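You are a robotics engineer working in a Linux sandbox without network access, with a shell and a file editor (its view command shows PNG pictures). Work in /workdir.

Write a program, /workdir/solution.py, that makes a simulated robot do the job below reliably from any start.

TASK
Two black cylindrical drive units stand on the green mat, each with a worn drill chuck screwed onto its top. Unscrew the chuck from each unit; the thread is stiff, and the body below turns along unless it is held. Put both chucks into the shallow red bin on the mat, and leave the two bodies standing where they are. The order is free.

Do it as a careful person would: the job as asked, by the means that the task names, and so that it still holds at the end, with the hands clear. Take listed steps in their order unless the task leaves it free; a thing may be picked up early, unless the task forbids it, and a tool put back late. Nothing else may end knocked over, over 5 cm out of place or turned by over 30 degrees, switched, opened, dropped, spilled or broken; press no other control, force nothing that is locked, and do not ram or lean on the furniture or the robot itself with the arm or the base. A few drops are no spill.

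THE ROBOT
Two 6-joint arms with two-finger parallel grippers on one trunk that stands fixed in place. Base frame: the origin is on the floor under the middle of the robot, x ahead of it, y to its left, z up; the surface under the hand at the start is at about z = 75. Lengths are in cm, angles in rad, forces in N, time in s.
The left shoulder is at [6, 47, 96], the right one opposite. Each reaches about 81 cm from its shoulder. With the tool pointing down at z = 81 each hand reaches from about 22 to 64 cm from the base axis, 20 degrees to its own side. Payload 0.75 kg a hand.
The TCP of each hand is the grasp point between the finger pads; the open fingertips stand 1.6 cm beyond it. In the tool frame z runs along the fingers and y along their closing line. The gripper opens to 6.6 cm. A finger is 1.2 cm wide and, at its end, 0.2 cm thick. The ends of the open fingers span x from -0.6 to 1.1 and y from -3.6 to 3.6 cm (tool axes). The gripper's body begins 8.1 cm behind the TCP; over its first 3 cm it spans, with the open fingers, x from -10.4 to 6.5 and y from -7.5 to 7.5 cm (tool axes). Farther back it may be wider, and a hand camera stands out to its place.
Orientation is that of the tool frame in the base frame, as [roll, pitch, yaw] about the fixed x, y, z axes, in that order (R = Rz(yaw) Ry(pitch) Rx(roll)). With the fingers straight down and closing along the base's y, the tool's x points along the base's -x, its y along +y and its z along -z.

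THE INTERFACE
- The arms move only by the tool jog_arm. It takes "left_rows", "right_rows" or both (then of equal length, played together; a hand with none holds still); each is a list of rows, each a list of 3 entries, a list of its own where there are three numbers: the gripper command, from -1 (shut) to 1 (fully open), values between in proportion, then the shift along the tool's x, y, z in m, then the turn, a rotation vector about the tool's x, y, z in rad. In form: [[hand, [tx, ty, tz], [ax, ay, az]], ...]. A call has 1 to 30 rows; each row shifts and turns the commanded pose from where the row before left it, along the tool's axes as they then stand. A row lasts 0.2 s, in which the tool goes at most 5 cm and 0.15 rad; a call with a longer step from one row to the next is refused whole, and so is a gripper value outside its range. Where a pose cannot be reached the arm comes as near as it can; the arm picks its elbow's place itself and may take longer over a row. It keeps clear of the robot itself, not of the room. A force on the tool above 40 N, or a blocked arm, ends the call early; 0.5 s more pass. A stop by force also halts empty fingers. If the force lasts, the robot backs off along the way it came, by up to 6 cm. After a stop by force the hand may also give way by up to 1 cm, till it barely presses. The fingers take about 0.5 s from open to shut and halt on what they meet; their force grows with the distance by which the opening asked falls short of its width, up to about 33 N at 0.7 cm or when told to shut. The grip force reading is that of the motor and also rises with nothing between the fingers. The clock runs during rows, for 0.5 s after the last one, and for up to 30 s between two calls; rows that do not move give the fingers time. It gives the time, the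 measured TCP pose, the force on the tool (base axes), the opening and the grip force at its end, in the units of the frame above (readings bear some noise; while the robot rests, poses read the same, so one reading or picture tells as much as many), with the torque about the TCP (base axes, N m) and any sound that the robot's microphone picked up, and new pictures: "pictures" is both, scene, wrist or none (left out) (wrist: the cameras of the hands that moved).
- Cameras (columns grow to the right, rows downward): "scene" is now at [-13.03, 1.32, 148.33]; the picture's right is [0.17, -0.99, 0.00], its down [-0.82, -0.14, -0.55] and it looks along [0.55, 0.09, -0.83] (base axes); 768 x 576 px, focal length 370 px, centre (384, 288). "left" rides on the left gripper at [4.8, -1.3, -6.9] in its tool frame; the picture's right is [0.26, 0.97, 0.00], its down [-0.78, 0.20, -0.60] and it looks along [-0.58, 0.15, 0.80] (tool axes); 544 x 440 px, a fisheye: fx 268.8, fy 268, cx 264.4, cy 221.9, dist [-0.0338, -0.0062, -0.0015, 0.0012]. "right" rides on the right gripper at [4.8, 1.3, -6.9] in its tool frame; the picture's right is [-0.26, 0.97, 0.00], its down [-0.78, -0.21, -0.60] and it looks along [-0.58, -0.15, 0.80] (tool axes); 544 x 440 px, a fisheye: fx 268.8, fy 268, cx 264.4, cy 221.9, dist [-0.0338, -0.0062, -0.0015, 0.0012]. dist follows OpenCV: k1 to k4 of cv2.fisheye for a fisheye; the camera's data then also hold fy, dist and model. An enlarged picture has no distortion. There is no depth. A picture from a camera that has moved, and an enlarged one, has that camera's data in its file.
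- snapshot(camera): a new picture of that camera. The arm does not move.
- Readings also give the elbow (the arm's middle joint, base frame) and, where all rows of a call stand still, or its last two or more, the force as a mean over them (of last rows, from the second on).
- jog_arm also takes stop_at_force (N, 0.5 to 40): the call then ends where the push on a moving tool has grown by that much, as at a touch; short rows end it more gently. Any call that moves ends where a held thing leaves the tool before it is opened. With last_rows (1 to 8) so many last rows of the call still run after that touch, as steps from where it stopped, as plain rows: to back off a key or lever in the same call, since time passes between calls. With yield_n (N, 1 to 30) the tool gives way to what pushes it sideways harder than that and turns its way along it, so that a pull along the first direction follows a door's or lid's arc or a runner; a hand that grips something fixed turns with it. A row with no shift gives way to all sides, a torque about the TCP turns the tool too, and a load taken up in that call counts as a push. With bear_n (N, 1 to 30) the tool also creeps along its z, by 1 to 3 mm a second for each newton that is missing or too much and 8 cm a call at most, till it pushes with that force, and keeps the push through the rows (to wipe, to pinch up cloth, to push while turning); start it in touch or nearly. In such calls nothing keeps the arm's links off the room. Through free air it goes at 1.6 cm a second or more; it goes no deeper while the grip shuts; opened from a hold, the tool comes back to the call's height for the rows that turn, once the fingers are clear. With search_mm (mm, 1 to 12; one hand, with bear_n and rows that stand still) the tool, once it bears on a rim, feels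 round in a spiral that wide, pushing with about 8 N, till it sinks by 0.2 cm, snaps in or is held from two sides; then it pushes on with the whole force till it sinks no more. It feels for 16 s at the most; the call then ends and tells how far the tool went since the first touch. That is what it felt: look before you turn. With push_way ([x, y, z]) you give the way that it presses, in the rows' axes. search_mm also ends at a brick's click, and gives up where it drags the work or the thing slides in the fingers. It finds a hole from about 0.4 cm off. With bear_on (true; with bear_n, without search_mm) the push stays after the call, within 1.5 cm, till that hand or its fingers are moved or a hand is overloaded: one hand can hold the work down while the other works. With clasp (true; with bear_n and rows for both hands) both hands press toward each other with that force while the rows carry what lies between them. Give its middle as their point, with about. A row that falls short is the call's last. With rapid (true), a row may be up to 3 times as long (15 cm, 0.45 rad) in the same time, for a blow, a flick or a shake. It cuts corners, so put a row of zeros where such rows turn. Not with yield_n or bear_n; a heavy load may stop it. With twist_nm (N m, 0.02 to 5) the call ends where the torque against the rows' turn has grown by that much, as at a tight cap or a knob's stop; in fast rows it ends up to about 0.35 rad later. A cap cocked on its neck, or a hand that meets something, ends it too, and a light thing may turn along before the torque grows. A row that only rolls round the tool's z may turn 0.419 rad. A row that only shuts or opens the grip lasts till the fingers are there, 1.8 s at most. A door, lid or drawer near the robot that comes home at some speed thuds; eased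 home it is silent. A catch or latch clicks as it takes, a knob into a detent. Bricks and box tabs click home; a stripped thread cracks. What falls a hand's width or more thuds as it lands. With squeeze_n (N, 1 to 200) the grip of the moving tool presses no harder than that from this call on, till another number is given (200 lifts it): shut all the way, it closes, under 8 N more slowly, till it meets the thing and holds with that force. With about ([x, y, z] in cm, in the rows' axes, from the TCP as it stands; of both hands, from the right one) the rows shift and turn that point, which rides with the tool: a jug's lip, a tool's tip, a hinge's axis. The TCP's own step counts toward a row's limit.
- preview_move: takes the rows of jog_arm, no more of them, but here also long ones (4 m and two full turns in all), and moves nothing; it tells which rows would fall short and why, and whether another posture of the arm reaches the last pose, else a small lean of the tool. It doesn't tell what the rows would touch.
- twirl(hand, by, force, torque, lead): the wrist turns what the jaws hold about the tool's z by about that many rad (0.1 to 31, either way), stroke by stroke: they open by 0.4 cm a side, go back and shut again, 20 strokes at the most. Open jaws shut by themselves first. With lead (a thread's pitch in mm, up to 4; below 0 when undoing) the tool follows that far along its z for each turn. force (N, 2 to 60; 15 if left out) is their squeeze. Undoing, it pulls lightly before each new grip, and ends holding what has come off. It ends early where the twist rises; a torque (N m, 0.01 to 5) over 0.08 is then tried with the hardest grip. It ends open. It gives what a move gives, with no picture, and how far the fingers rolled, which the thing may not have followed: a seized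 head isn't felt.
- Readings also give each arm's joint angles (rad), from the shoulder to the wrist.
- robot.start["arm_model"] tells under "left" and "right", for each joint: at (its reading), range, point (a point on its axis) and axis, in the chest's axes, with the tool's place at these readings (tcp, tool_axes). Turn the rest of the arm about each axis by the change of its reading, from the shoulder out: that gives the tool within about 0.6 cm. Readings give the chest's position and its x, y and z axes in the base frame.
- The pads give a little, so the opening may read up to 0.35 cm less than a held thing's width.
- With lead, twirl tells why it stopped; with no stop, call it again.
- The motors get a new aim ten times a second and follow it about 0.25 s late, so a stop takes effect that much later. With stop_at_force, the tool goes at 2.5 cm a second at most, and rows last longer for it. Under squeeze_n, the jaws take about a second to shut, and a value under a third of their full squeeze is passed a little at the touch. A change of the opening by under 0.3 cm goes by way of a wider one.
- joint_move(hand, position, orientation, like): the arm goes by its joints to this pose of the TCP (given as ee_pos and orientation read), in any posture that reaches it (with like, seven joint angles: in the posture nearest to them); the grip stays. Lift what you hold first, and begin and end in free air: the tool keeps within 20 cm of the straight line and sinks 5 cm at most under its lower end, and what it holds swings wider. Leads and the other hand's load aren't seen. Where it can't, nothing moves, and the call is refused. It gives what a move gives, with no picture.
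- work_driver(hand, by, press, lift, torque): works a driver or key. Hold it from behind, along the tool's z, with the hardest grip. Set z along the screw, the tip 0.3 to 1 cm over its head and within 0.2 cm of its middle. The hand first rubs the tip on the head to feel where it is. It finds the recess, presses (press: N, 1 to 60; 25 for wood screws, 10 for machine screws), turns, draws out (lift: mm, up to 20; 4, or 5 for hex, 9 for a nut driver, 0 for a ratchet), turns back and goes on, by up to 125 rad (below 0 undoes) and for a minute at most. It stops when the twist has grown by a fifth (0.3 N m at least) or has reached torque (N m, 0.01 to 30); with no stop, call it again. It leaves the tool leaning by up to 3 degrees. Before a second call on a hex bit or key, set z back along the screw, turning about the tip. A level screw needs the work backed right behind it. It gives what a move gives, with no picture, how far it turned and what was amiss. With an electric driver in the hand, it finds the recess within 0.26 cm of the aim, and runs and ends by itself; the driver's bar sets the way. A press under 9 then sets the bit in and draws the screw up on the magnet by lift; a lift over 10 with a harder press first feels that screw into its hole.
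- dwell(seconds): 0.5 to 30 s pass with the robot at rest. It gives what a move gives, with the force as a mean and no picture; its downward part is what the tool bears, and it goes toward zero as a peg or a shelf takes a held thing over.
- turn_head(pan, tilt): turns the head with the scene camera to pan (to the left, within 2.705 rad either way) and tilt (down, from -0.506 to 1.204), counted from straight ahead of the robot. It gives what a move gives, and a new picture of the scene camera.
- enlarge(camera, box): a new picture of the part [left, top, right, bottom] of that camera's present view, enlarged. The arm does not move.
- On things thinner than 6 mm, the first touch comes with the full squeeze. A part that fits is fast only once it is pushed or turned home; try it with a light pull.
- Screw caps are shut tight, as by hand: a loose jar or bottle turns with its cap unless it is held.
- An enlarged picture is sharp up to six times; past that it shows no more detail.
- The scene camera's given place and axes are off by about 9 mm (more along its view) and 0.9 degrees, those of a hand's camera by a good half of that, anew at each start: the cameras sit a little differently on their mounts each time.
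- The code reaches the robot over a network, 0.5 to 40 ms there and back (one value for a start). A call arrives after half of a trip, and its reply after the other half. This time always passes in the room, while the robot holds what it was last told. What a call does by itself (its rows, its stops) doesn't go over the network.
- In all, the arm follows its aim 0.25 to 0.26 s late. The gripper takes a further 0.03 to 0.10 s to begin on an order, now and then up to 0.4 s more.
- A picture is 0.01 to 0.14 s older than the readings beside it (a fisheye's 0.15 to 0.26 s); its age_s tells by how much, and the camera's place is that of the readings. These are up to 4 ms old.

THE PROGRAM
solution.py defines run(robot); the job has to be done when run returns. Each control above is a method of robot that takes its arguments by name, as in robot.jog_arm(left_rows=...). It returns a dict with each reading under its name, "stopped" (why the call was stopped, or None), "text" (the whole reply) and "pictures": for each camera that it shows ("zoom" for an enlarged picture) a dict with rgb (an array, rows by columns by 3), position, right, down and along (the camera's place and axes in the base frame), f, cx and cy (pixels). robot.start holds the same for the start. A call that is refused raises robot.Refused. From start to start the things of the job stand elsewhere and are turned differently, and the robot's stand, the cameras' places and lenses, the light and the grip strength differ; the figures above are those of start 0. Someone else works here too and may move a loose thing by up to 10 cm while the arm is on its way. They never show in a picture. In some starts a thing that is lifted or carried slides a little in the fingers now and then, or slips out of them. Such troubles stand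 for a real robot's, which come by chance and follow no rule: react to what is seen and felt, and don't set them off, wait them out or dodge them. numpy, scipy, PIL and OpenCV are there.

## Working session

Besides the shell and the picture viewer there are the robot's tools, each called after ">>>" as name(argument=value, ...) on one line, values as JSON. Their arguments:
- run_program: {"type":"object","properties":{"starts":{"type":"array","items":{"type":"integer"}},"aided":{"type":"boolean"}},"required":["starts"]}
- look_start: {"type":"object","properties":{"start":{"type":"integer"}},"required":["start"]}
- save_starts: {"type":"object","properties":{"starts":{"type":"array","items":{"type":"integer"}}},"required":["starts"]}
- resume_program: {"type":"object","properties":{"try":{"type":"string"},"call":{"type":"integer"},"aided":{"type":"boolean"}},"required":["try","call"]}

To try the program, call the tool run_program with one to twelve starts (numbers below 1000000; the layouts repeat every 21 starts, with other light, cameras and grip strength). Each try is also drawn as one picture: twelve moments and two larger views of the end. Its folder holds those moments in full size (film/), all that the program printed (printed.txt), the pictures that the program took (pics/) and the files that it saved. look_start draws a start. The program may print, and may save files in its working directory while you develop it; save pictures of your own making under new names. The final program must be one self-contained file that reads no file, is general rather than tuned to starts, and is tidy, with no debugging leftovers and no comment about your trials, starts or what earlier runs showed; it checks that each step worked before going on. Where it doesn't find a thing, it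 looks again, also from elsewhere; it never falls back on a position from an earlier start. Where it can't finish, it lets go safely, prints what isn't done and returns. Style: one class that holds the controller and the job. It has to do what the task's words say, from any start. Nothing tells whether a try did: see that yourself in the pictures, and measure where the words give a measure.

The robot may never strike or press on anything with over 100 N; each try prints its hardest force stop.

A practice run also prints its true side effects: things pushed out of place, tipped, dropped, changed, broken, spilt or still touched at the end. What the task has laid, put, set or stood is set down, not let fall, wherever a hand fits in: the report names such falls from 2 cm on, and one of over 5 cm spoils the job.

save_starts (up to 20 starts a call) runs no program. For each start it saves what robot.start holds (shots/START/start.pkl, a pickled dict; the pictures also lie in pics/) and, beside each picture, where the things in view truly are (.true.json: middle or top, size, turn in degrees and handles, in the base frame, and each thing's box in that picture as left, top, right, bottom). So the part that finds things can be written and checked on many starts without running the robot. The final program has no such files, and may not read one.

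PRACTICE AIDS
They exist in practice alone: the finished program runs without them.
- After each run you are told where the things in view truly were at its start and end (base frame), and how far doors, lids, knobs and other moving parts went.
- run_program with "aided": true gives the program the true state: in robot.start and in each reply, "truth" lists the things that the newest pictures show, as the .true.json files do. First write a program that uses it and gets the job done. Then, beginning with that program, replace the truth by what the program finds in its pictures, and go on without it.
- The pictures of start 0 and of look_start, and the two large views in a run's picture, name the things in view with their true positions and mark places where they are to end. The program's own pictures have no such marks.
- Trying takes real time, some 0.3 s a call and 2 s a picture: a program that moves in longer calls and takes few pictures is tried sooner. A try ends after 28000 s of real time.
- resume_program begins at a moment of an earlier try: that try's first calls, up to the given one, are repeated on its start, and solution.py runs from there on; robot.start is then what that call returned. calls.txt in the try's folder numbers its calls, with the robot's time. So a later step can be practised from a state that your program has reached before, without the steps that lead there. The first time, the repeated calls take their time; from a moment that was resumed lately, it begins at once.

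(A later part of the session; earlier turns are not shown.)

View /workdir/pics/g.png

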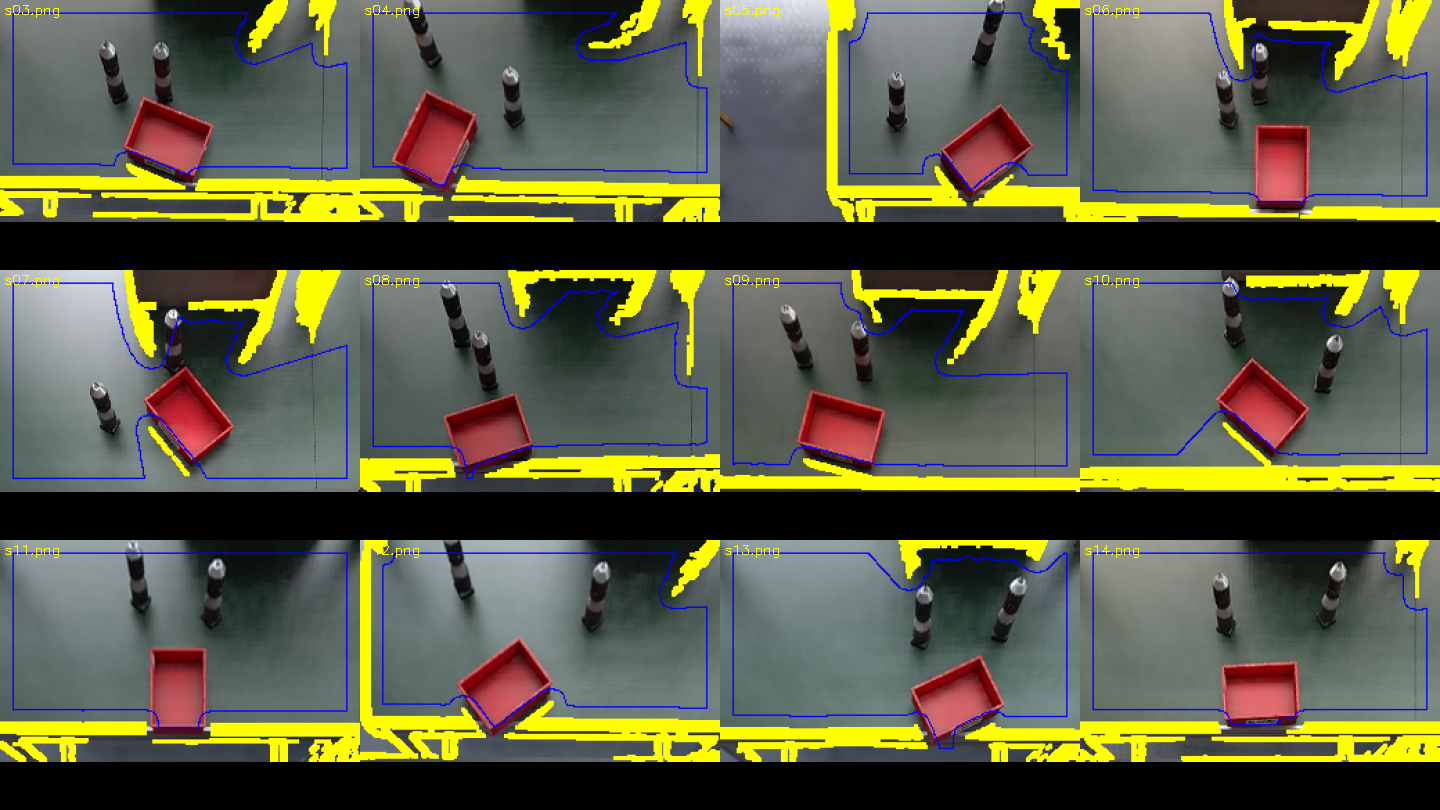

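```bash
cd /workdir; ls src dev runs | head -100; wc -l src/*; cat src/a_kin.py src/b_vis.py
```

```text
dev:
base.py
ctl.py
ctl2.py
e1.py
e10.py
e2.py
e3.py
e4.py
e5.py
e6.py
e7.py
e8.py
e9.py
grid.py
kin0.py
lay.py
lib.py
m.py
mk.sh
mounts.npy
par.sh
prof.py
src_old
t_finger.py
t_finger2.py
t_force.py
t_lay.py
t_plan.py
t_prof.py
t_side.py
t_side2.py
t_surv.py
t_unit.py
vis0.py
vis1.py
vis2.py

runs:
002_start1
004_start0
005_start0
006_start0
007_start1
008_start0
008_start2
009_start0
010_start0
011_start0
012_start0
013_start0
014_start0
015_start0
016_start0
017_start1
018_start10
018_start11
018_start12
018_start13
018_start14
018_start3
018_start4
018_start5
018_start6
018_start7
018_start8
018_start9
019_start5

src:
a_kin.py
b_vis.py
b_wsurvey.py
c_plan.py
d_ctl.py
mk.sh
x1.py
x2.py
z_dbg.py
  123 src/a_kin.py
  185 src/b_vis.py
   98 src/b_wsurvey.py
  195 src/c_plan.py
  117 src/d_ctl.py
    4 src/mk.sh
   43 src/x1.py
   46 src/x2.py
   66 src/z_dbg.py
  877 total
"""Unscrew the chucks from two drive units, lay them in the red bin and leave the bodies in their places.

Lengths are in cm, angles in rad.  The foot of a part is the point of its axis that would lie on the
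mat if it were part of a standing unit.
"""
import cv2
import numpy as np
from scipy.optimize import minimize
from scipy.spatial.transform import Rotation

# ---------------------------------------------------------------- geometry

UP = np.array([0., 0., 1.])
MAT = 75.
NEAR = 1.5          # a body this near to where it stood is in its place


def norm(v):
    return np.sqrt(np.einsum('...i,...i', v, v))


def unit(v):
    return v / (norm(v)[..., None] + 1e-12)


def turn(vector):
    return Rotation.from_rotvec(vector).as_matrix()


def turn_vector(matrix):
    return Rotation.from_matrix(matrix).as_rotvec()


def about_y(a):
    c, s = np.cos(a), np.sin(a)
    return np.array([[c, 0, s], [0, 1., 0], [-s, 0, c]])


def about_z(a):
    c, s = np.cos(a), np.sin(a)
    return np.array([[c, -s, 0], [s, c, 0], [0, 0, 1.]])


def leaning(axis):
    """The shortest turn that takes the vertical to this axis."""
    return turn(unit(np.cross(UP, axis)) * np.arccos(np.clip(axis[2], -1, 1)))


def pointing(heading, pitch):
    """Tool axes with the fingers toward heading, pitched down, and a level closing line."""
    return about_z(heading) @ about_y(np.pi / 2 + pitch)


def heading_of(v):
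    return np.arctan2(v[1], v[0])


def between(start, end, step=2., angle=.1):
    """Evenly spaced poses on the straight way from start to end, without the first."""
    (p, R), (P, Q) = start, end
    v = turn_vector(R.T @ Q)
    n = int(max(norm(P - p) / step, norm(v) / angle)) + 1
    return [(p + (P - p) * k / n, R @ turn(v * k / n)) for k in range(1, n + 1)]


# ---------------------------------------------------------------- the arms

OTHER = {'left': 'right', 'right': 'left'}
SIDE = {'left': -1, 'right': 1}
SHOULDER = {'left': np.array([6., 47., 96.]), 'right': np.array([6., -47., 96.])}
JOINT_SIGN = {'left': np.array([-1., 1, 1, -1, 1, -1]), 'right': np.ones(6)}
UPPER_ARM, BEND, FOREARM, HAND = np.hypot(5.955, 30), np.arctan2(5.955, 30), 30., 19.97
JOINT_MIN = np.array([-3., -1.8, .04, -3., -1.8, -3.])
JOINT_MAX = np.array([3., 1.2, 3.05, 3., 2.15, 3.])
STIFFNESS = np.array([100., 155., 230., 23., 37., 12.])         # N m / rad
FRICTION_BACK = np.array([-.5, -3.9, -2.1, -.28, -.28, -.13])    # N m at which a joint starts to move
FRICTION_ON = np.array([.5, 2.3, 2.1, .28, .28, .13])


def links(hand, q):
    """Elbow, wrist, TCP and tool axes at these joint angles."""
    waist = about_z(q[0])
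    elbow = SHOULDER[hand] + (waist @ about_y(q[1] + BEND))[:, 2] * UPPER_ARM
    fore = waist @ about_y(q[1] + q[2])
    wrist = elbow + fore[:, 2] * FOREARM
    R = fore @ about_z(q[3]) @ about_y(q[4]) @ about_z(q[5])
    return elbow, wrist, wrist + HAND * R[:, 2], R


def forward(hand, q):
    return links(hand, q)[2:]


def jacobian(hand, q, link):
    """Metres per rad that the wrist (link 1) or the TCP (link 2) moves with each joint."""
    return np.array([links(hand, q + d)[link] - links(hand, q)[link] for d in np.eye(6) * 1e-5]) * 1e3


def postures(hand, p, R):
    """The joint angles of both wrist postures for a pose, whatever their limits."""
    w = p - HAND * R[:, 2] - SHOULDER[hand]
    c = (w @ w - UPPER_ARM ** 2 - FOREARM ** 2) / (2 * UPPER_ARM * FOREARM)
    if abs(c) > 1:
        return []
    bend, waist = np.arccos(c), heading_of(w)
    upper = np.arctan2(norm(w[:2]), w[2]) - np.arctan2(FOREARM * np.sin(bend), UPPER_ARM + FOREARM * c)
    M = (about_z(waist) @ about_y(upper + bend)).T @ R
    return [np.array([waist, upper - BEND, bend + BEND, np.arctan2(s * M[1, 2], s * M[0, 2]),
                      s * np.arccos(np.clip(M[2, 2], -1, 1)), np.arctan2(s * M[2, 1], -s * M[2, 0])]) for s in (1, -1)]


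def joint_path(hand, poses, q):
    """The joint angles that follow these poses on from q, or None if one is out of reach."""
    path = []
    for pose in poses:
        found = postures(hand, *pose)
        if not found:
            return None
        q = min(found, key=lambda option: np.abs(option - q).sum())
        path.append(q)


# ---------------------------------------------------------------- pictures

def camera_axes(picture):
    return np.array([picture['right'], picture['down'], picture['along']])


def lens(picture, v):
    """Pixels of points given in the camera's frame."""
    if 'dist' not in picture:
        return [picture['cx'], picture['cy']] + picture['f'] * v[..., :2] / v[..., 2:]
    r = np.hypot(v[..., 0], v[..., 1]) + 1e-9
    t, k = np.arctan2(r, v[..., 2]), picture['dist']
    d = t * np.polyval([*k[::-1], 1], t * t) / r
    return np.stack([picture['cx'] + picture['f'] * d * v[..., 0], picture['cy'] + picture['fy'] * d * v[..., 1]], -1)


def project(picture, points):
    return lens(picture, (points - np.asarray(picture['position'])) @ camera_axes(picture).T)


def sample(image, at):
    flat = at.reshape(at.shape[0], -1, 2).astype(np.float32)
    return cv2.remap(image, flat, None, cv2.INTER_LINEAR).reshape(at.shape[:-1] + image.shape[2:])


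def edge_maps(rgb, blur, hidden):
    """Direction of the edges, with and without sign, scaled by the strongest edge nearby."""
    image = cv2.GaussianBlur(np.log(rgb.astype(np.float32) + 15), (0, 0), blur)
    gx, gy = cv2.Sobel(image, -1, 1, 0) * (blur / 8), cv2.Sobel(image, -1, 0, 1) * (blur / 8)
    xx, yy, xy = (gx * gx).mean(2), (gy * gy).mean(2), (gx * gy).mean(2)
    size = 2 * int(1.5 * blur + .5) + 1
    peak = cv2.dilate(xx + yy, np.ones((size, size), np.uint8)) + .03 ** 2
    maps = np.dstack([(xx - yy) / peak, 2 * xy / peak, gx.mean(2) / np.sqrt(peak), gy.mean(2) / np.sqrt(peak)])
    maps[hidden] = 0
    return maps.astype(np.float32)


def edge_match(maps, at, normal, polarity):
    m, nx, ny = sample(maps, at), normal[..., 0], normal[..., 1]
    plain = m[..., 0] * (nx * nx - ny * ny) + m[..., 1] * 2 * nx * ny
    signed = (m[..., 2] * nx + m[..., 3] * ny) * polarity
    return np.where(polarity == 0, plain, signed * np.abs(signed))


def fit(picture, place, outline, spread, blurs, tries=4000, seeds=40):
    """The parameters that lay a model's outline on the picture's edges, and how well it lies there.

    place(x, points) gives model points in the camera's frame for each row of x.  outline(x) gives
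    the edge points, their tangents, the sign of each edge and some points that must look dark.
    """
    spread = np.asarray(spread, float)
    hidden = picture.get('hidden', np.zeros(picture['rgb'].shape[:2], bool))
    shown = (~hidden).astype(np.float32)
    bright = np.clip((cv2.GaussianBlur(picture['rgb'].astype(np.float32).mean(2), (0, 0), 1.5) - 90) / 60, 0, 1) * shown
    x = np.random.default_rng(0).normal(size=(tries, len(spread))) * spread
    x[0] = 0
    points, tangents, polarity, dark = outline(x[0])

    def contour(x):
        at = lens(picture, place(x, points))
        way = unit(lens(picture, place(x, points + .05 * tangents)) - at)
        return at, way[..., ::-1] * [1, -1]

    def score(x):
        at, normal = contour(x)
        s = edge_match(maps, at, normal, polarity).mean(1) / np.maximum(sample(shown, at).mean(1), .7)
        if len(dark):
            s -= .6 * sample(bright, lens(picture, place(x, dark))).mean(1)
        return s - .005 * ((x / spread) ** 2).sum(1)

    for level, blur in enumerate(blurs):
        maps = edge_maps(picture['rgb'], blur, hidden)
        if level == 0:
            scores = np.concatenate([score(part) for part in np.array_split(x, 1 + tries // 1500)])
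        x = x[np.argsort(-scores)[:600]]
        marks, keep = lens(picture, place(x, points[::10])), [0]
        for i in range(1, len(x)):
            if len(keep) < max(seeds >> level, 2) and np.abs(marks[keep] - marks[i]).mean((1, 2)).min() > .6 * blur:
                keep.append(i)
        x = x[keep]
        if level:
            points, tangents, polarity, dark = outline(x[0])
        steps = np.linspace(-2.5, 2.5, 15) * blur
        for _ in range(4):
            at, normal = contour(x)
            across = normal[:, :, None]
            match = edge_match(maps, at[:, :, None] + steps[:, None] * across, across, polarity[:, None]).clip(0)
            pull = (match * np.exp(-.5 * (steps / (2.5 * blur)) ** 2)) ** 6
            miss = (pull * steps).sum(2) / (pull.sum(2) + 1e-12)
            weight = match.max(2) / (1 + (miss / blur) ** 2) / blur ** 2
            J = np.stack([((lens(picture, place(x + d, points)) - at) * normal).sum(2) * 100
                          for d in np.diag(spread) / 100], 2)
            JW = (J * weight[..., None]).transpose(0, 2, 1)
            x = x + spread * np.linalg.solve(JW @ J + np.eye(len(spread)),
                                             JW @ miss[..., None] - (x / spread)[..., None])[..., 0]
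        scores = score(x)
    return x[np.argmax(scores)], scores.max()


def fit_mount(picture, place, axes, width):
    """A hand camera's true place and axes in the tool frame, from the fingers that it sees."""
    points, tangents = [], []
    for side in (1, -1):
        for p, q, n in (((1.56, 1.72, -1.9), (.86, .235, 1.6), 14), ((.86, -.05, 1.6), (-.08, -.05, 1.6), 8),
                        ((-.08, -.05, 1.6), (-1.87, .435, -3.4), 16)):
            p, q = (np.add(v, [0, width / 2, 0]) * [1, side, 1] for v in (p, q))
            points += list(np.linspace(p, q, n + 2)[1:-1])
            tangents += [side * unit(q - p)] * n
    model = np.array(points), np.array(tangents), -np.ones(len(points)), []
    x, score = fit(picture, lambda x, at: (at - place - x[:, None, :3]) @ (axes @ turn(x[:, 3:])).transpose(0, 2, 1),
                   lambda x: model, [.5] * 3 + [.006] * 3, (5, 3, 1.5, 1), tries=1500, seeds=16)
    return place + x[:3], axes @ turn(x[3:]), score


def finger_mask(picture, place, axes, width):
    mask = np.zeros(picture['rgb'].shape[:2], np.uint8)
    corners = np.array([(.9, .25, 1.65), (.9, -.1, 1.65), (-.1, -.1, 1.65), (-.1, .25, 1.65), (2.1, 2.9, -4.2),
                        (3.1, 3.1, -5.4), (3.1, .6, -5.4), (-2.6, .6, -5.4), (-2.6, 3.1, -5.4), (-2, .8, -7), (2.2, .8, -7)])
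    for side in (1, -1):
        v = (corners + [0, width / 2, 0]) * [1, side, 1]
        edges = np.linspace(v[:, None], v[None], 5).reshape(-1, 3)
        cv2.fillConvexPoly(mask, cv2.convexHull(lens(picture, (edges - place) @ axes.T).astype(np.int32)), 1)
    return cv2.dilate(mask, np.ones((5, 5), np.uint8)) > 0


# Profiles of the parts: height, radius, and the edge that shows there going upward
# (1 dark to bright, -1 bright to dark, 0 either, None no edge).
BODY = [(1.8, 2.29, None), (5.05, 2.29, None), (5.15, 2.24, 1), (7.12, 1.58, 0), (7.13, .55, None), (8.2, .55, 0)]
CHUCK = [(7.21, 1.96, 0), (7.4, 2.07, None), (9.19, 2.08, 0), (11.75, 2.08, None), (11.83, 1.97, 1), (13., 1.03, 0)]
UNIT = BODY[:3] + [(7.12, 1.58, -1), (7.21, 1.96, -1)] + CHUCK[1:]


def solid_outline(shape, out, up):
    """The outline of a round part for an eye at (out, 0, up) in the part's own frame."""
    h, r = np.array([ring[:2] for ring in shape]).T
    edges = []
    for i in range(len(h) - 1):
        c = (r[i] + (r[i + 1] - r[i]) / (h[i + 1] - h[i]) * (up - h[i])) / out
        if abs(c) < 1 and h[i + 1] - h[i] > .5:
            for a in (np.arccos(c), -np.arccos(c)):
                p, q = (np.array([r[k] * np.cos(a), r[k] * np.sin(a), h[k]]) for k in (i, i + 1))
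                edges += [(at, unit(q - p), 0) for at in np.linspace(p, q, int((h[i + 1] - h[i]) * 3) + 3)[1:-1]]
    for z, radius, sign in shape:
        if sign is not None:
            edges += [([radius * np.cos(a), radius * np.sin(a), z], [-np.sin(a), np.cos(a), 0], sign)
                      for a in np.linspace(-np.pi, np.pi, int(radius * 16), endpoint=False)]
    points, tangents, polarity = (np.array(column) for column in zip(*edges))
    dark = np.array([[np.interp(z, h, r) * np.cos(a), np.interp(z, h, r) * np.sin(a), z]
                     for z in (2.5, 3.5, 4.5, 8, 10, 11) if h[0] < z < h[-1] for a in (-.9, -.45, 0, .45, .9)])

    def visible(at):
        way = at[:, None] + np.geomspace(.3, 14, 24)[:, None] * unit([out, 0, up] - at)[:, None]
        return (norm(way[..., :2]) > np.interp(way[..., 2], h, r, -1, -1) - .05).all(1)

    seen = visible(points)
    return points[seen], tangents[seen], polarity[seen], dark[visible(dark)]


def facing(foot, axis, eye):
    """A part's frame with x toward the eye, and how far out and up the eye is in it."""
    up = ((eye - foot) * axis).sum(-1, keepdims=True)
    out = eye - foot - up * axis
    return np.stack([unit(out), np.cross(axis, unit(out)), axis], -2), norm(out), up[..., 0]


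def fit_solid(picture, shape, foot, axis, spread, tilt, **options):
    """Foot, axis and score of a round part expected within spread (cm) and tilt of this place."""
    eye, axes = np.asarray(picture['position']), camera_axes(picture)
    middle = (shape[0][0] + shape[-1][0]) / 2
    across = facing(foot, axis, eye)[0][:2]

    def pose(x):
        tilted = unit(axis + x[..., 3:] @ across)
        return foot + x[..., :3] + middle * (axis - tilted), tilted

    def place(x, points):
        feet, tilted = pose(x)
        return points @ (facing(feet, tilted, eye)[0] @ axes.T) + ((feet - eye) @ axes.T)[:, None]

    scale = picture['f'] / norm(foot + middle * axis - eye)
    x, score = fit(picture, place, lambda x: solid_outline(shape, *facing(*pose(x), eye)[1:]),
                   np.r_[np.broadcast_to(spread, 3), tilt, tilt], [max(b * scale, .9) for b in (.35, .2, .11, .06)], **options)
    return *pose(x), score
```

```bash
cd /workdir; cat src/b_wsurvey.py src/c_plan.py
```

```text
# ---------------------------------------------------------------- the scene camera's view of the mat

BIN_HALF = np.array([10., 7., 2.25])
BIN_FLOOR = .6
BIN_CORNERS = np.array([(x, y, z) for z in (2, 0) for x, y in ((1, 1), (-1, 1), (-1, -1), (1, -1))]) * BIN_HALF


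def lattice(xs, ys, z=MAT):
    return np.stack(np.meshgrid(xs, ys, [z], indexing='ij'), -1)[:, :, 0]


MAP_STEP = .4
MAP = lattice(np.arange(22, 86, MAP_STEP), np.arange(-52, 52, MAP_STEP))


def on_level(picture, pixels, z):
    """Where the rays of these pixels meet the height z."""
    rays = np.c_[(np.reshape(pixels, (-1, 2)) - [picture['cx'], picture['cy']]) / picture['f'], np.ones(np.size(pixels) // 2)]
    rays = rays @ camera_axes(picture)
    return picture['position'] + rays * (z - picture['position'][2]) / rays[:, 2:]


def silhouette(picture, points):
    mask = np.zeros(picture['rgb'].shape[:2], np.uint8)
    hull = cv2.convexHull((16 * project(picture, points.reshape(-1, 3))).astype(np.int32))
    return cv2.fillConvexPoly(mask, hull, 1, shift=4) > 0


def bin_corners(tray, wider=0.):
    return (BIN_CORNERS + wider * np.sign(BIN_CORNERS) * [1, 1, 0]) @ about_z(tray['yaw']).T + tray['at']


def part_points(part, wider=0.):
    ring = np.array([about_z(a)[0] for a in np.arange(12) * np.pi / 6])
    return part['foot'] + np.array([ring * (r + wider) + h * UP for h, r in ((0, 3.2), (part['shape'][-1][0] + wider, 2.))])


def redness(picture):
    r, g, b = cv2.GaussianBlur(picture['rgb'].astype(np.float32), (0, 0), 1).transpose(2, 0, 1)
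    return (r > 1.45 * np.maximum(g, b) + 12) & (g < 1.35 * b + 14)


def find_bin(picture):
    """The bin's place and turn: the box whose silhouette best covers a red patch near the robot."""
    red = cv2.morphologyEx(redness(picture).astype(np.uint8), cv2.MORPH_CLOSE, np.ones((7, 7), np.uint8))
    best, least = None, .2
    for contour in cv2.findContours(red, cv2.RETR_EXTERNAL, cv2.CHAIN_APPROX_SIMPLE)[0]:
        hull = cv2.convexHull(contour).astype(np.float32)
        flat = on_level(picture, hull, MAT + BIN_HALF[2])[:, :2].astype(np.float32)
        if not 200 < cv2.contourArea(flat) < 600:
            continue

        def mismatch(x):
            model = cv2.convexHull(project(picture, bin_corners(dict(at=np.r_[x[:2], MAT], yaw=x[2] / 10))).astype(np.float32))
            return 1 - 2 * cv2.intersectConvexConvex(model, hull)[0] / (cv2.contourArea(model) + cv2.contourArea(hull))

        centre, _, angle = cv2.minAreaRect(flat)
        for yaw in np.radians([angle, angle + 90]):
            x = np.r_[centre, 10 * yaw]
            found = minimize(mismatch, x, method='Nelder-Mead', options=dict(initial_simplex=x + np.eye(4, 3), xatol=.02))
            if found.fun < least:
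                best, least = dict(at=np.r_[found.x[:2], MAT], yaw=found.x[2] / 10), found.fun
    return best


def bin_contents(picture, tray):
    """Points that fill what lies in the bin, one for each square of the map's step."""
    red = redness(picture)
    inside = silhouette(picture, bin_corners(tray, -1.)[:4])
    dark = cv2.morphologyEx((inside & ~red).astype(np.uint8), cv2.MORPH_OPEN, np.ones((5, 5), np.uint8))
    points = MAP + (BIN_FLOOR + 2.4) * UP
    return points[sample(dark, project(picture, points)) > 0]


def mat_marks(picture, known):
    """Long lines (the table's edge, furniture) and the middles of small things, as seen on the mat's map."""
    at = project(picture, MAP)
    flat = cv2.GaussianBlur(np.log(sample(picture['rgb'], at).astype(np.float32) + 15), (0, 0), 1)
    steep = np.hypot(*np.gradient(flat, axis=(0, 1))).max(2) / MAP_STEP
    marked = (steep > .2) & (sample(known.astype(np.uint8), at) == 0)
    _, label, stats, middles = cv2.connectedComponentsWithStats(cv2.dilate(marked.astype(np.uint8), np.ones((3, 3), np.uint8)))
    long = stats[:, 2:4].max(1) * MAP_STEP > 14
    small = ~long & (stats[:, 4] * MAP_STEP ** 2 > 8)
    return long[label] & (label > 0), [MAP[int(row), int(column)] for column, row in middles[small]]


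def open_mat(lines, seed):
    """A function that tells how far a place is inside the stretch of mat that no line parts from the seed."""
    def cells(points):
        return ((points - MAP[0, 0])[..., 1::-1] / MAP_STEP)

    cut_off = np.zeros(lines.shape, bool)
    for share in np.linspace(0, 1, 120):
        cut_off |= sample(lines.astype(np.uint8), cells(seed + share * (MAP - seed))) > 0
    distance = cv2.distanceTransform(np.pad(~cut_off[1:-1, 1:-1], 1).astype(np.uint8), cv2.DIST_L2, 5) * MAP_STEP
    return lambda feet: sample(distance, cells(feet))


# ---------------------------------------------------------------- planning

# An open hand as balls in the tool frame: fingers, rail, camera, bracket and wrist.
BALLS = np.array([(x, side * y, z, r) for side in (1, -1) for x, y, z, r in (
    (.4, 3.5, .8, .9), (.2, 4.2, -1.8, 1.6), (.2, 4.6, -5., 2.5), (0, 5.8, -8.4, 2.7), (0, 2., -8.8, 3.3), (5.3, 1.4, -7.6, 1.2))]
    + [(-5, 0, -10.7, 2.), (-8.7, 0, -11, 3.), (0, 0, -14, 3.8)])
RADII = np.r_[BALLS[:, 3], 4.5, 4.5, 4.5]

# Grips: pitch of the hand, and height of its TCP over the foot.
HOLD_GRIP = np.radians(24), 4.
TURN_GRIP = np.radians(18), 10.5
UNIT_GRIPS = {HOLD_GRIP: 0, (np.radians(43), 3.9): 0, (np.radians(25), 8.6): 6}        # for sliding, with their costs
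BODY_GRIPS = {HOLD_GRIP: 0, (np.radians(43), 3.9): 0, (np.radians(58), 3.9): 1}
APART = np.radians(120)             # least angle between the two hands on one unit
HEADINGS = {hand: side * np.radians(np.arange(-30, 106, 5)) for hand, side in SIDE.items()}
CELL = 1.5
STEPS = [(i, j) for i in (-1, 0, 1) for j in (-1, 0, 1) if i or j]
EFFORT = 10.                        # cost of one more grasp, in the units of penalty()


def grasp_pose(foot, axis, heading, grip, back=0.):
    """The hand round a part, or drawn back from it and a little upward."""
    R = leaning(axis) @ pointing(heading, grip[0])
    return foot + (grip[1] + back ** 2 / 50) * axis - back * R[:, 2] - .3 * R[:, 0], R


def lookout(foot, heading):
    """A pose from which the hand sees a part and is still well above everything."""
    return foot + about_z(heading) @ [-14, 0, 21], pointing(heading, np.radians(55))


def way_in(foot, heading, grip):
    near = [grasp_pose(foot, UP, heading, grip, back) for back in (9, 4.5, 0)]
    return [lookout(foot, heading), *between(lookout(foot, heading), near[0], 5, .25)[:-1], *near]


def arm_balls(shoulder, p, R):
    """Centres of the balls of hand and forearm, and how far the arm is from stretching straight."""
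    wrist = p - HAND * R[..., 2]
    reach, out = norm(wrist - shoulder)[..., None], unit(wrist - shoulder)
    along = (reach ** 2 + UPPER_ARM ** 2 - FOREARM ** 2) / (2 * reach)
    rise = np.sqrt((UPPER_ARM ** 2 - along ** 2).clip(0)) * unit(UP - out * out[..., 2:])
    forearm = unit(wrist - shoulder - along * out - rise)
    bend = np.arccos((forearm * R[..., 2]).sum(-1).clip(-1, 1))
    centres = np.concatenate([p[..., None, :] + BALLS[:, :3] @ R.swapaxes(-1, -2),
                              wrist[..., None, :] - [[0], [7], [14]] * forearm[..., None, :]], -2)
    return centres, np.minimum.reduce([58.2 - reach[..., 0], reach[..., 0] - 22, 15 * (bend - .2), 15 * (1.7 - bend)])


def from_part(points, part):
    d = points - part['foot']
    d[..., 2] -= d[..., 2].clip(0, part['shape'][-1][0] - 1.6)
    return norm(d) - 2.6


def gaps(points, tray, parts):
    """How far each point is from the bin and from these standing parts."""
    d = np.abs((points - tray['at'] - BIN_HALF * UP) @ about_z(tray['yaw'])) - BIN_HALF
    return np.minimum.reduce([norm(d.clip(0))] + [from_part(points, part) for part in parts])


def room(scene, hand, poses, feet, parts):
    """Clearance of the arm in each list of poses (first axis) set at each of these feet (further axes)."""
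    worst = []
    for way in poses:
        p, R = (np.array(column) for column in zip(*way))
        centres, slack = arm_balls(scene['shoulder'][hand], feet[..., None, :] + p, R)
        worst.append(np.minimum((gaps(centres, scene['bin'], parts) - RADII).min(-1), slack).min(-1))
    return np.array(worst)


def standing_room(scene, feet, parts):
    """Clearance of a part that stands at each of these feet."""
    return np.minimum(gaps(feet + UP, scene['bin'], parts) - 3.2, scene['mat'](feet) - 3.2)


def penalty(clearance):
    return np.where(clearance > .4, 5 * (2.6 - clearance).clip(0) ** 2, np.inf)


def slides(scene, part, parts, targets):
    """For each target the cheapest way to slide a part there: cost, hand, grip, heading and route."""
    foot = part['foot']
    grid = lattice(*(at + CELL * np.arange((low - at) // CELL, (high - at) // CELL + 2)
                     for at, low, high in zip(foot, np.minimum(foot, [38, -40, 0])[:2], np.maximum(foot, [74, 40, 0]))))
    start, *ends = (np.unravel_index(norm(grid - at).argmin(), grid.shape[:2]) for at in (foot, *targets))

    def onward(cost, toll):
        padded = np.pad(cost, 1, constant_values=np.inf)
        return np.array([padded[1 + i:, 1 + j:][:len(cost), :len(cost[0])] + np.hypot(i, j) * toll for i, j in STEPS])

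    floor = standing_room(scene, grid, parts)
    for at in (start, *ends):
        floor[at] = max(floor[at], .5)
    best = [(np.inf,)] * len(targets)
    for hand in SIDE:
        for grip, extra in (UNIT_GRIPS if part['shape'] is UNIT else BODY_GRIPS).items():
            ways = [way_in(np.zeros(3), heading, grip) for heading in HEADINGS[hand][::2]]
            for heading, way, first in zip(HEADINGS[hand][::2], ways, penalty(room(scene, hand, ways, foot, parts))):
                if np.isinf(first):
                    continue
                toll = .3 + .15 * penalty(np.minimum(floor, room(scene, hand, [way[-1:]], grid, parts)[0]))
                cost = np.full(toll.shape, np.inf)
                cost[start] = EFFORT + extra + first
                while ((step := onward(cost, toll)).min(0) < cost - 1e-6).any():
                    cost = np.minimum(cost, step.min(0))
                total = np.array([cost[at] for at in ends])
                within = np.flatnonzero(total < [plan[0] for plan in best])
                for k, last in zip(within, penalty(room(scene, hand, [way], targets[within], parts)[0])):
                    if total[k] + last < best[k][0]:
                        at, route = ends[k], [targets[k]]
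                        while at != start:
                            i, j = STEPS[step[:, at[0], at[1]].argmin()]
                            at = at[0] + i, at[1] + j
                            route.insert(0, grid[at])
                        best[k] = total[k] + last, hand, grip, heading, np.array(route)
    return best


def setups(scene, feet, parts):
    """For each foot the cheapest way to hold and turn: cost, holder, its heading, the turner's two headings."""
    best, least = [(np.inf,)] * len(feet), np.full(len(feet), np.inf)
    for holder, turner in OTHER.items():
        far = norm((scene['bin']['at'] - scene['shoulder'][turner])[:2])
        if far > 71:
            continue
        holds, turns = HEADINGS[holder][15:], HEADINGS[turner][12:]
        hold, enter = (penalty(room(scene, hand, [way_in(np.zeros(3), heading, grip) for heading in headings], feet, parts))
                       for hand, headings, grip in ((holder, holds, HOLD_GRIP), (turner, turns, TURN_GRIP)))
        sweep = room(scene, turner, [[grasp_pose(np.zeros(3), UP, heading, TURN_GRIP)] for heading in turns], feet, parts)
        for wide in range(len(turns)):
            for narrow in range(max(wide - 9, 0), wide - 2):
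                spare = np.abs(holds - turns[narrow]) - APART
                total = (hold + np.where(spare > -1e-6, 20 * (.2 - spare).clip(0), np.inf)[:, None] + enter[wide]
                         + penalty(sweep[narrow:wide + 1].min(0)) + 40 / (wide - narrow) + max(far - 62, 0))
                for k in np.flatnonzero(total.min(0) < least):
                    least[k] = total[:, k].min()
                    best[k] = least[k], holder, holds[total[:, k].argmin()], (turns[wide], turns[narrow])
    return best


def costs(plans):
    return np.array([plan[0] for plan in plans])


def swept(scene, foot, slide, setup):
    """Centres and radii of the balls that fill the room which a slide and a setup take."""
    poses, balls = [], [np.c_[[foot + 2 * UP], [3.2]]]
    if len(slide) > 1:
        _, hand, grip, heading, route = slide
        poses += [(hand, pose) for at in route[[0, -1]] for pose in way_in(at, heading, grip)]
        poses += [(hand, grasp_pose(at, UP, heading, grip)) for at in route]
        balls.append(np.c_[route + 2 * UP, np.full(len(route), 3.2)])
    if len(setup) > 1:
        _, holder, heading, turns = setup
        poses += [(holder, pose) for pose in way_in(foot, heading, HOLD_GRIP)]
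        poses += [(OTHER[holder], pose) for pose in way_in(foot, turns[0], TURN_GRIP)]
        poses += [(OTHER[holder], grasp_pose(foot, UP, at, TURN_GRIP)) for at in np.linspace(*turns, 5)]
    return np.vstack(balls + [np.c_[arm_balls(scene['shoulder'][hand], *pose)[0], RADII] for hand, pose in poses])


def errand(scene, part, other):
    """The cheapest slides after which a unit can be unscrewed, or a body is home: cost and (part, target)s."""
    def way_home(thing, places):
        away = costs(slides(scene, dict(thing, foot=thing['home'], shape=BODY), [], places))
        return np.where(norm(places - thing['home']) < NEAR, 0, away)

    def options(parts):
        there = [(0,) if norm(spot - part['foot']) == 0 else plan for spot, plan in zip(spots, slides(scene, part, parts, spots))]
        work = setups(scene, spots, parts) if part['shape'] is UNIT else [(0,)]
        return costs(there) + costs(work) + back, there, work

    spots = part['home'][None]
    if part['shape'] is UNIT:
        spots = lattice(np.arange(40, 62, CELL), np.arange(-12, 13, CELL)).reshape(-1, 3)
        spots = np.vstack([part['foot'], spots[standing_room(scene, spots, []) > 1.8]])
    back = way_home(part, spots).clip(max=300)
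    total = options([other])[0]
    best = total.min() + way_home(other, other['foot'][None])[0].clip(max=300), total.argmin(), []
    parks = lattice(np.arange(40, 73, 3.), np.arange(-39, 40, 3.)).reshape(-1, 3)
    parks = np.vstack([other['home'], parks[standing_room(scene, parks, [part]) > 3]])
    parking = costs(slides(scene, other, [part], parks)) + way_home(other, parks)
    parks, parking = parks[parking < best[0]], parking[parking < best[0]]
    total, there, work = options([])
    for k in np.argsort(total):
        if total[k] + parking.min(initial=np.inf) < best[0]:
            balls = swept(scene, spots[k], there[k], work[k])
            clearance = (from_part(balls[:, None, :3], dict(other, foot=parks)) - balls[:, 3:]).min(0)
            cost = total[k] + parking + penalty(clearance - 1)
            if cost.min() < best[0]:
                best = cost.min(), k, [(other, parks[cost.argmin()])]
    cost, k, moves = best
    return cost, moves + [(part, spots[k])] * bool(norm(spots[k] - part['foot']))
```

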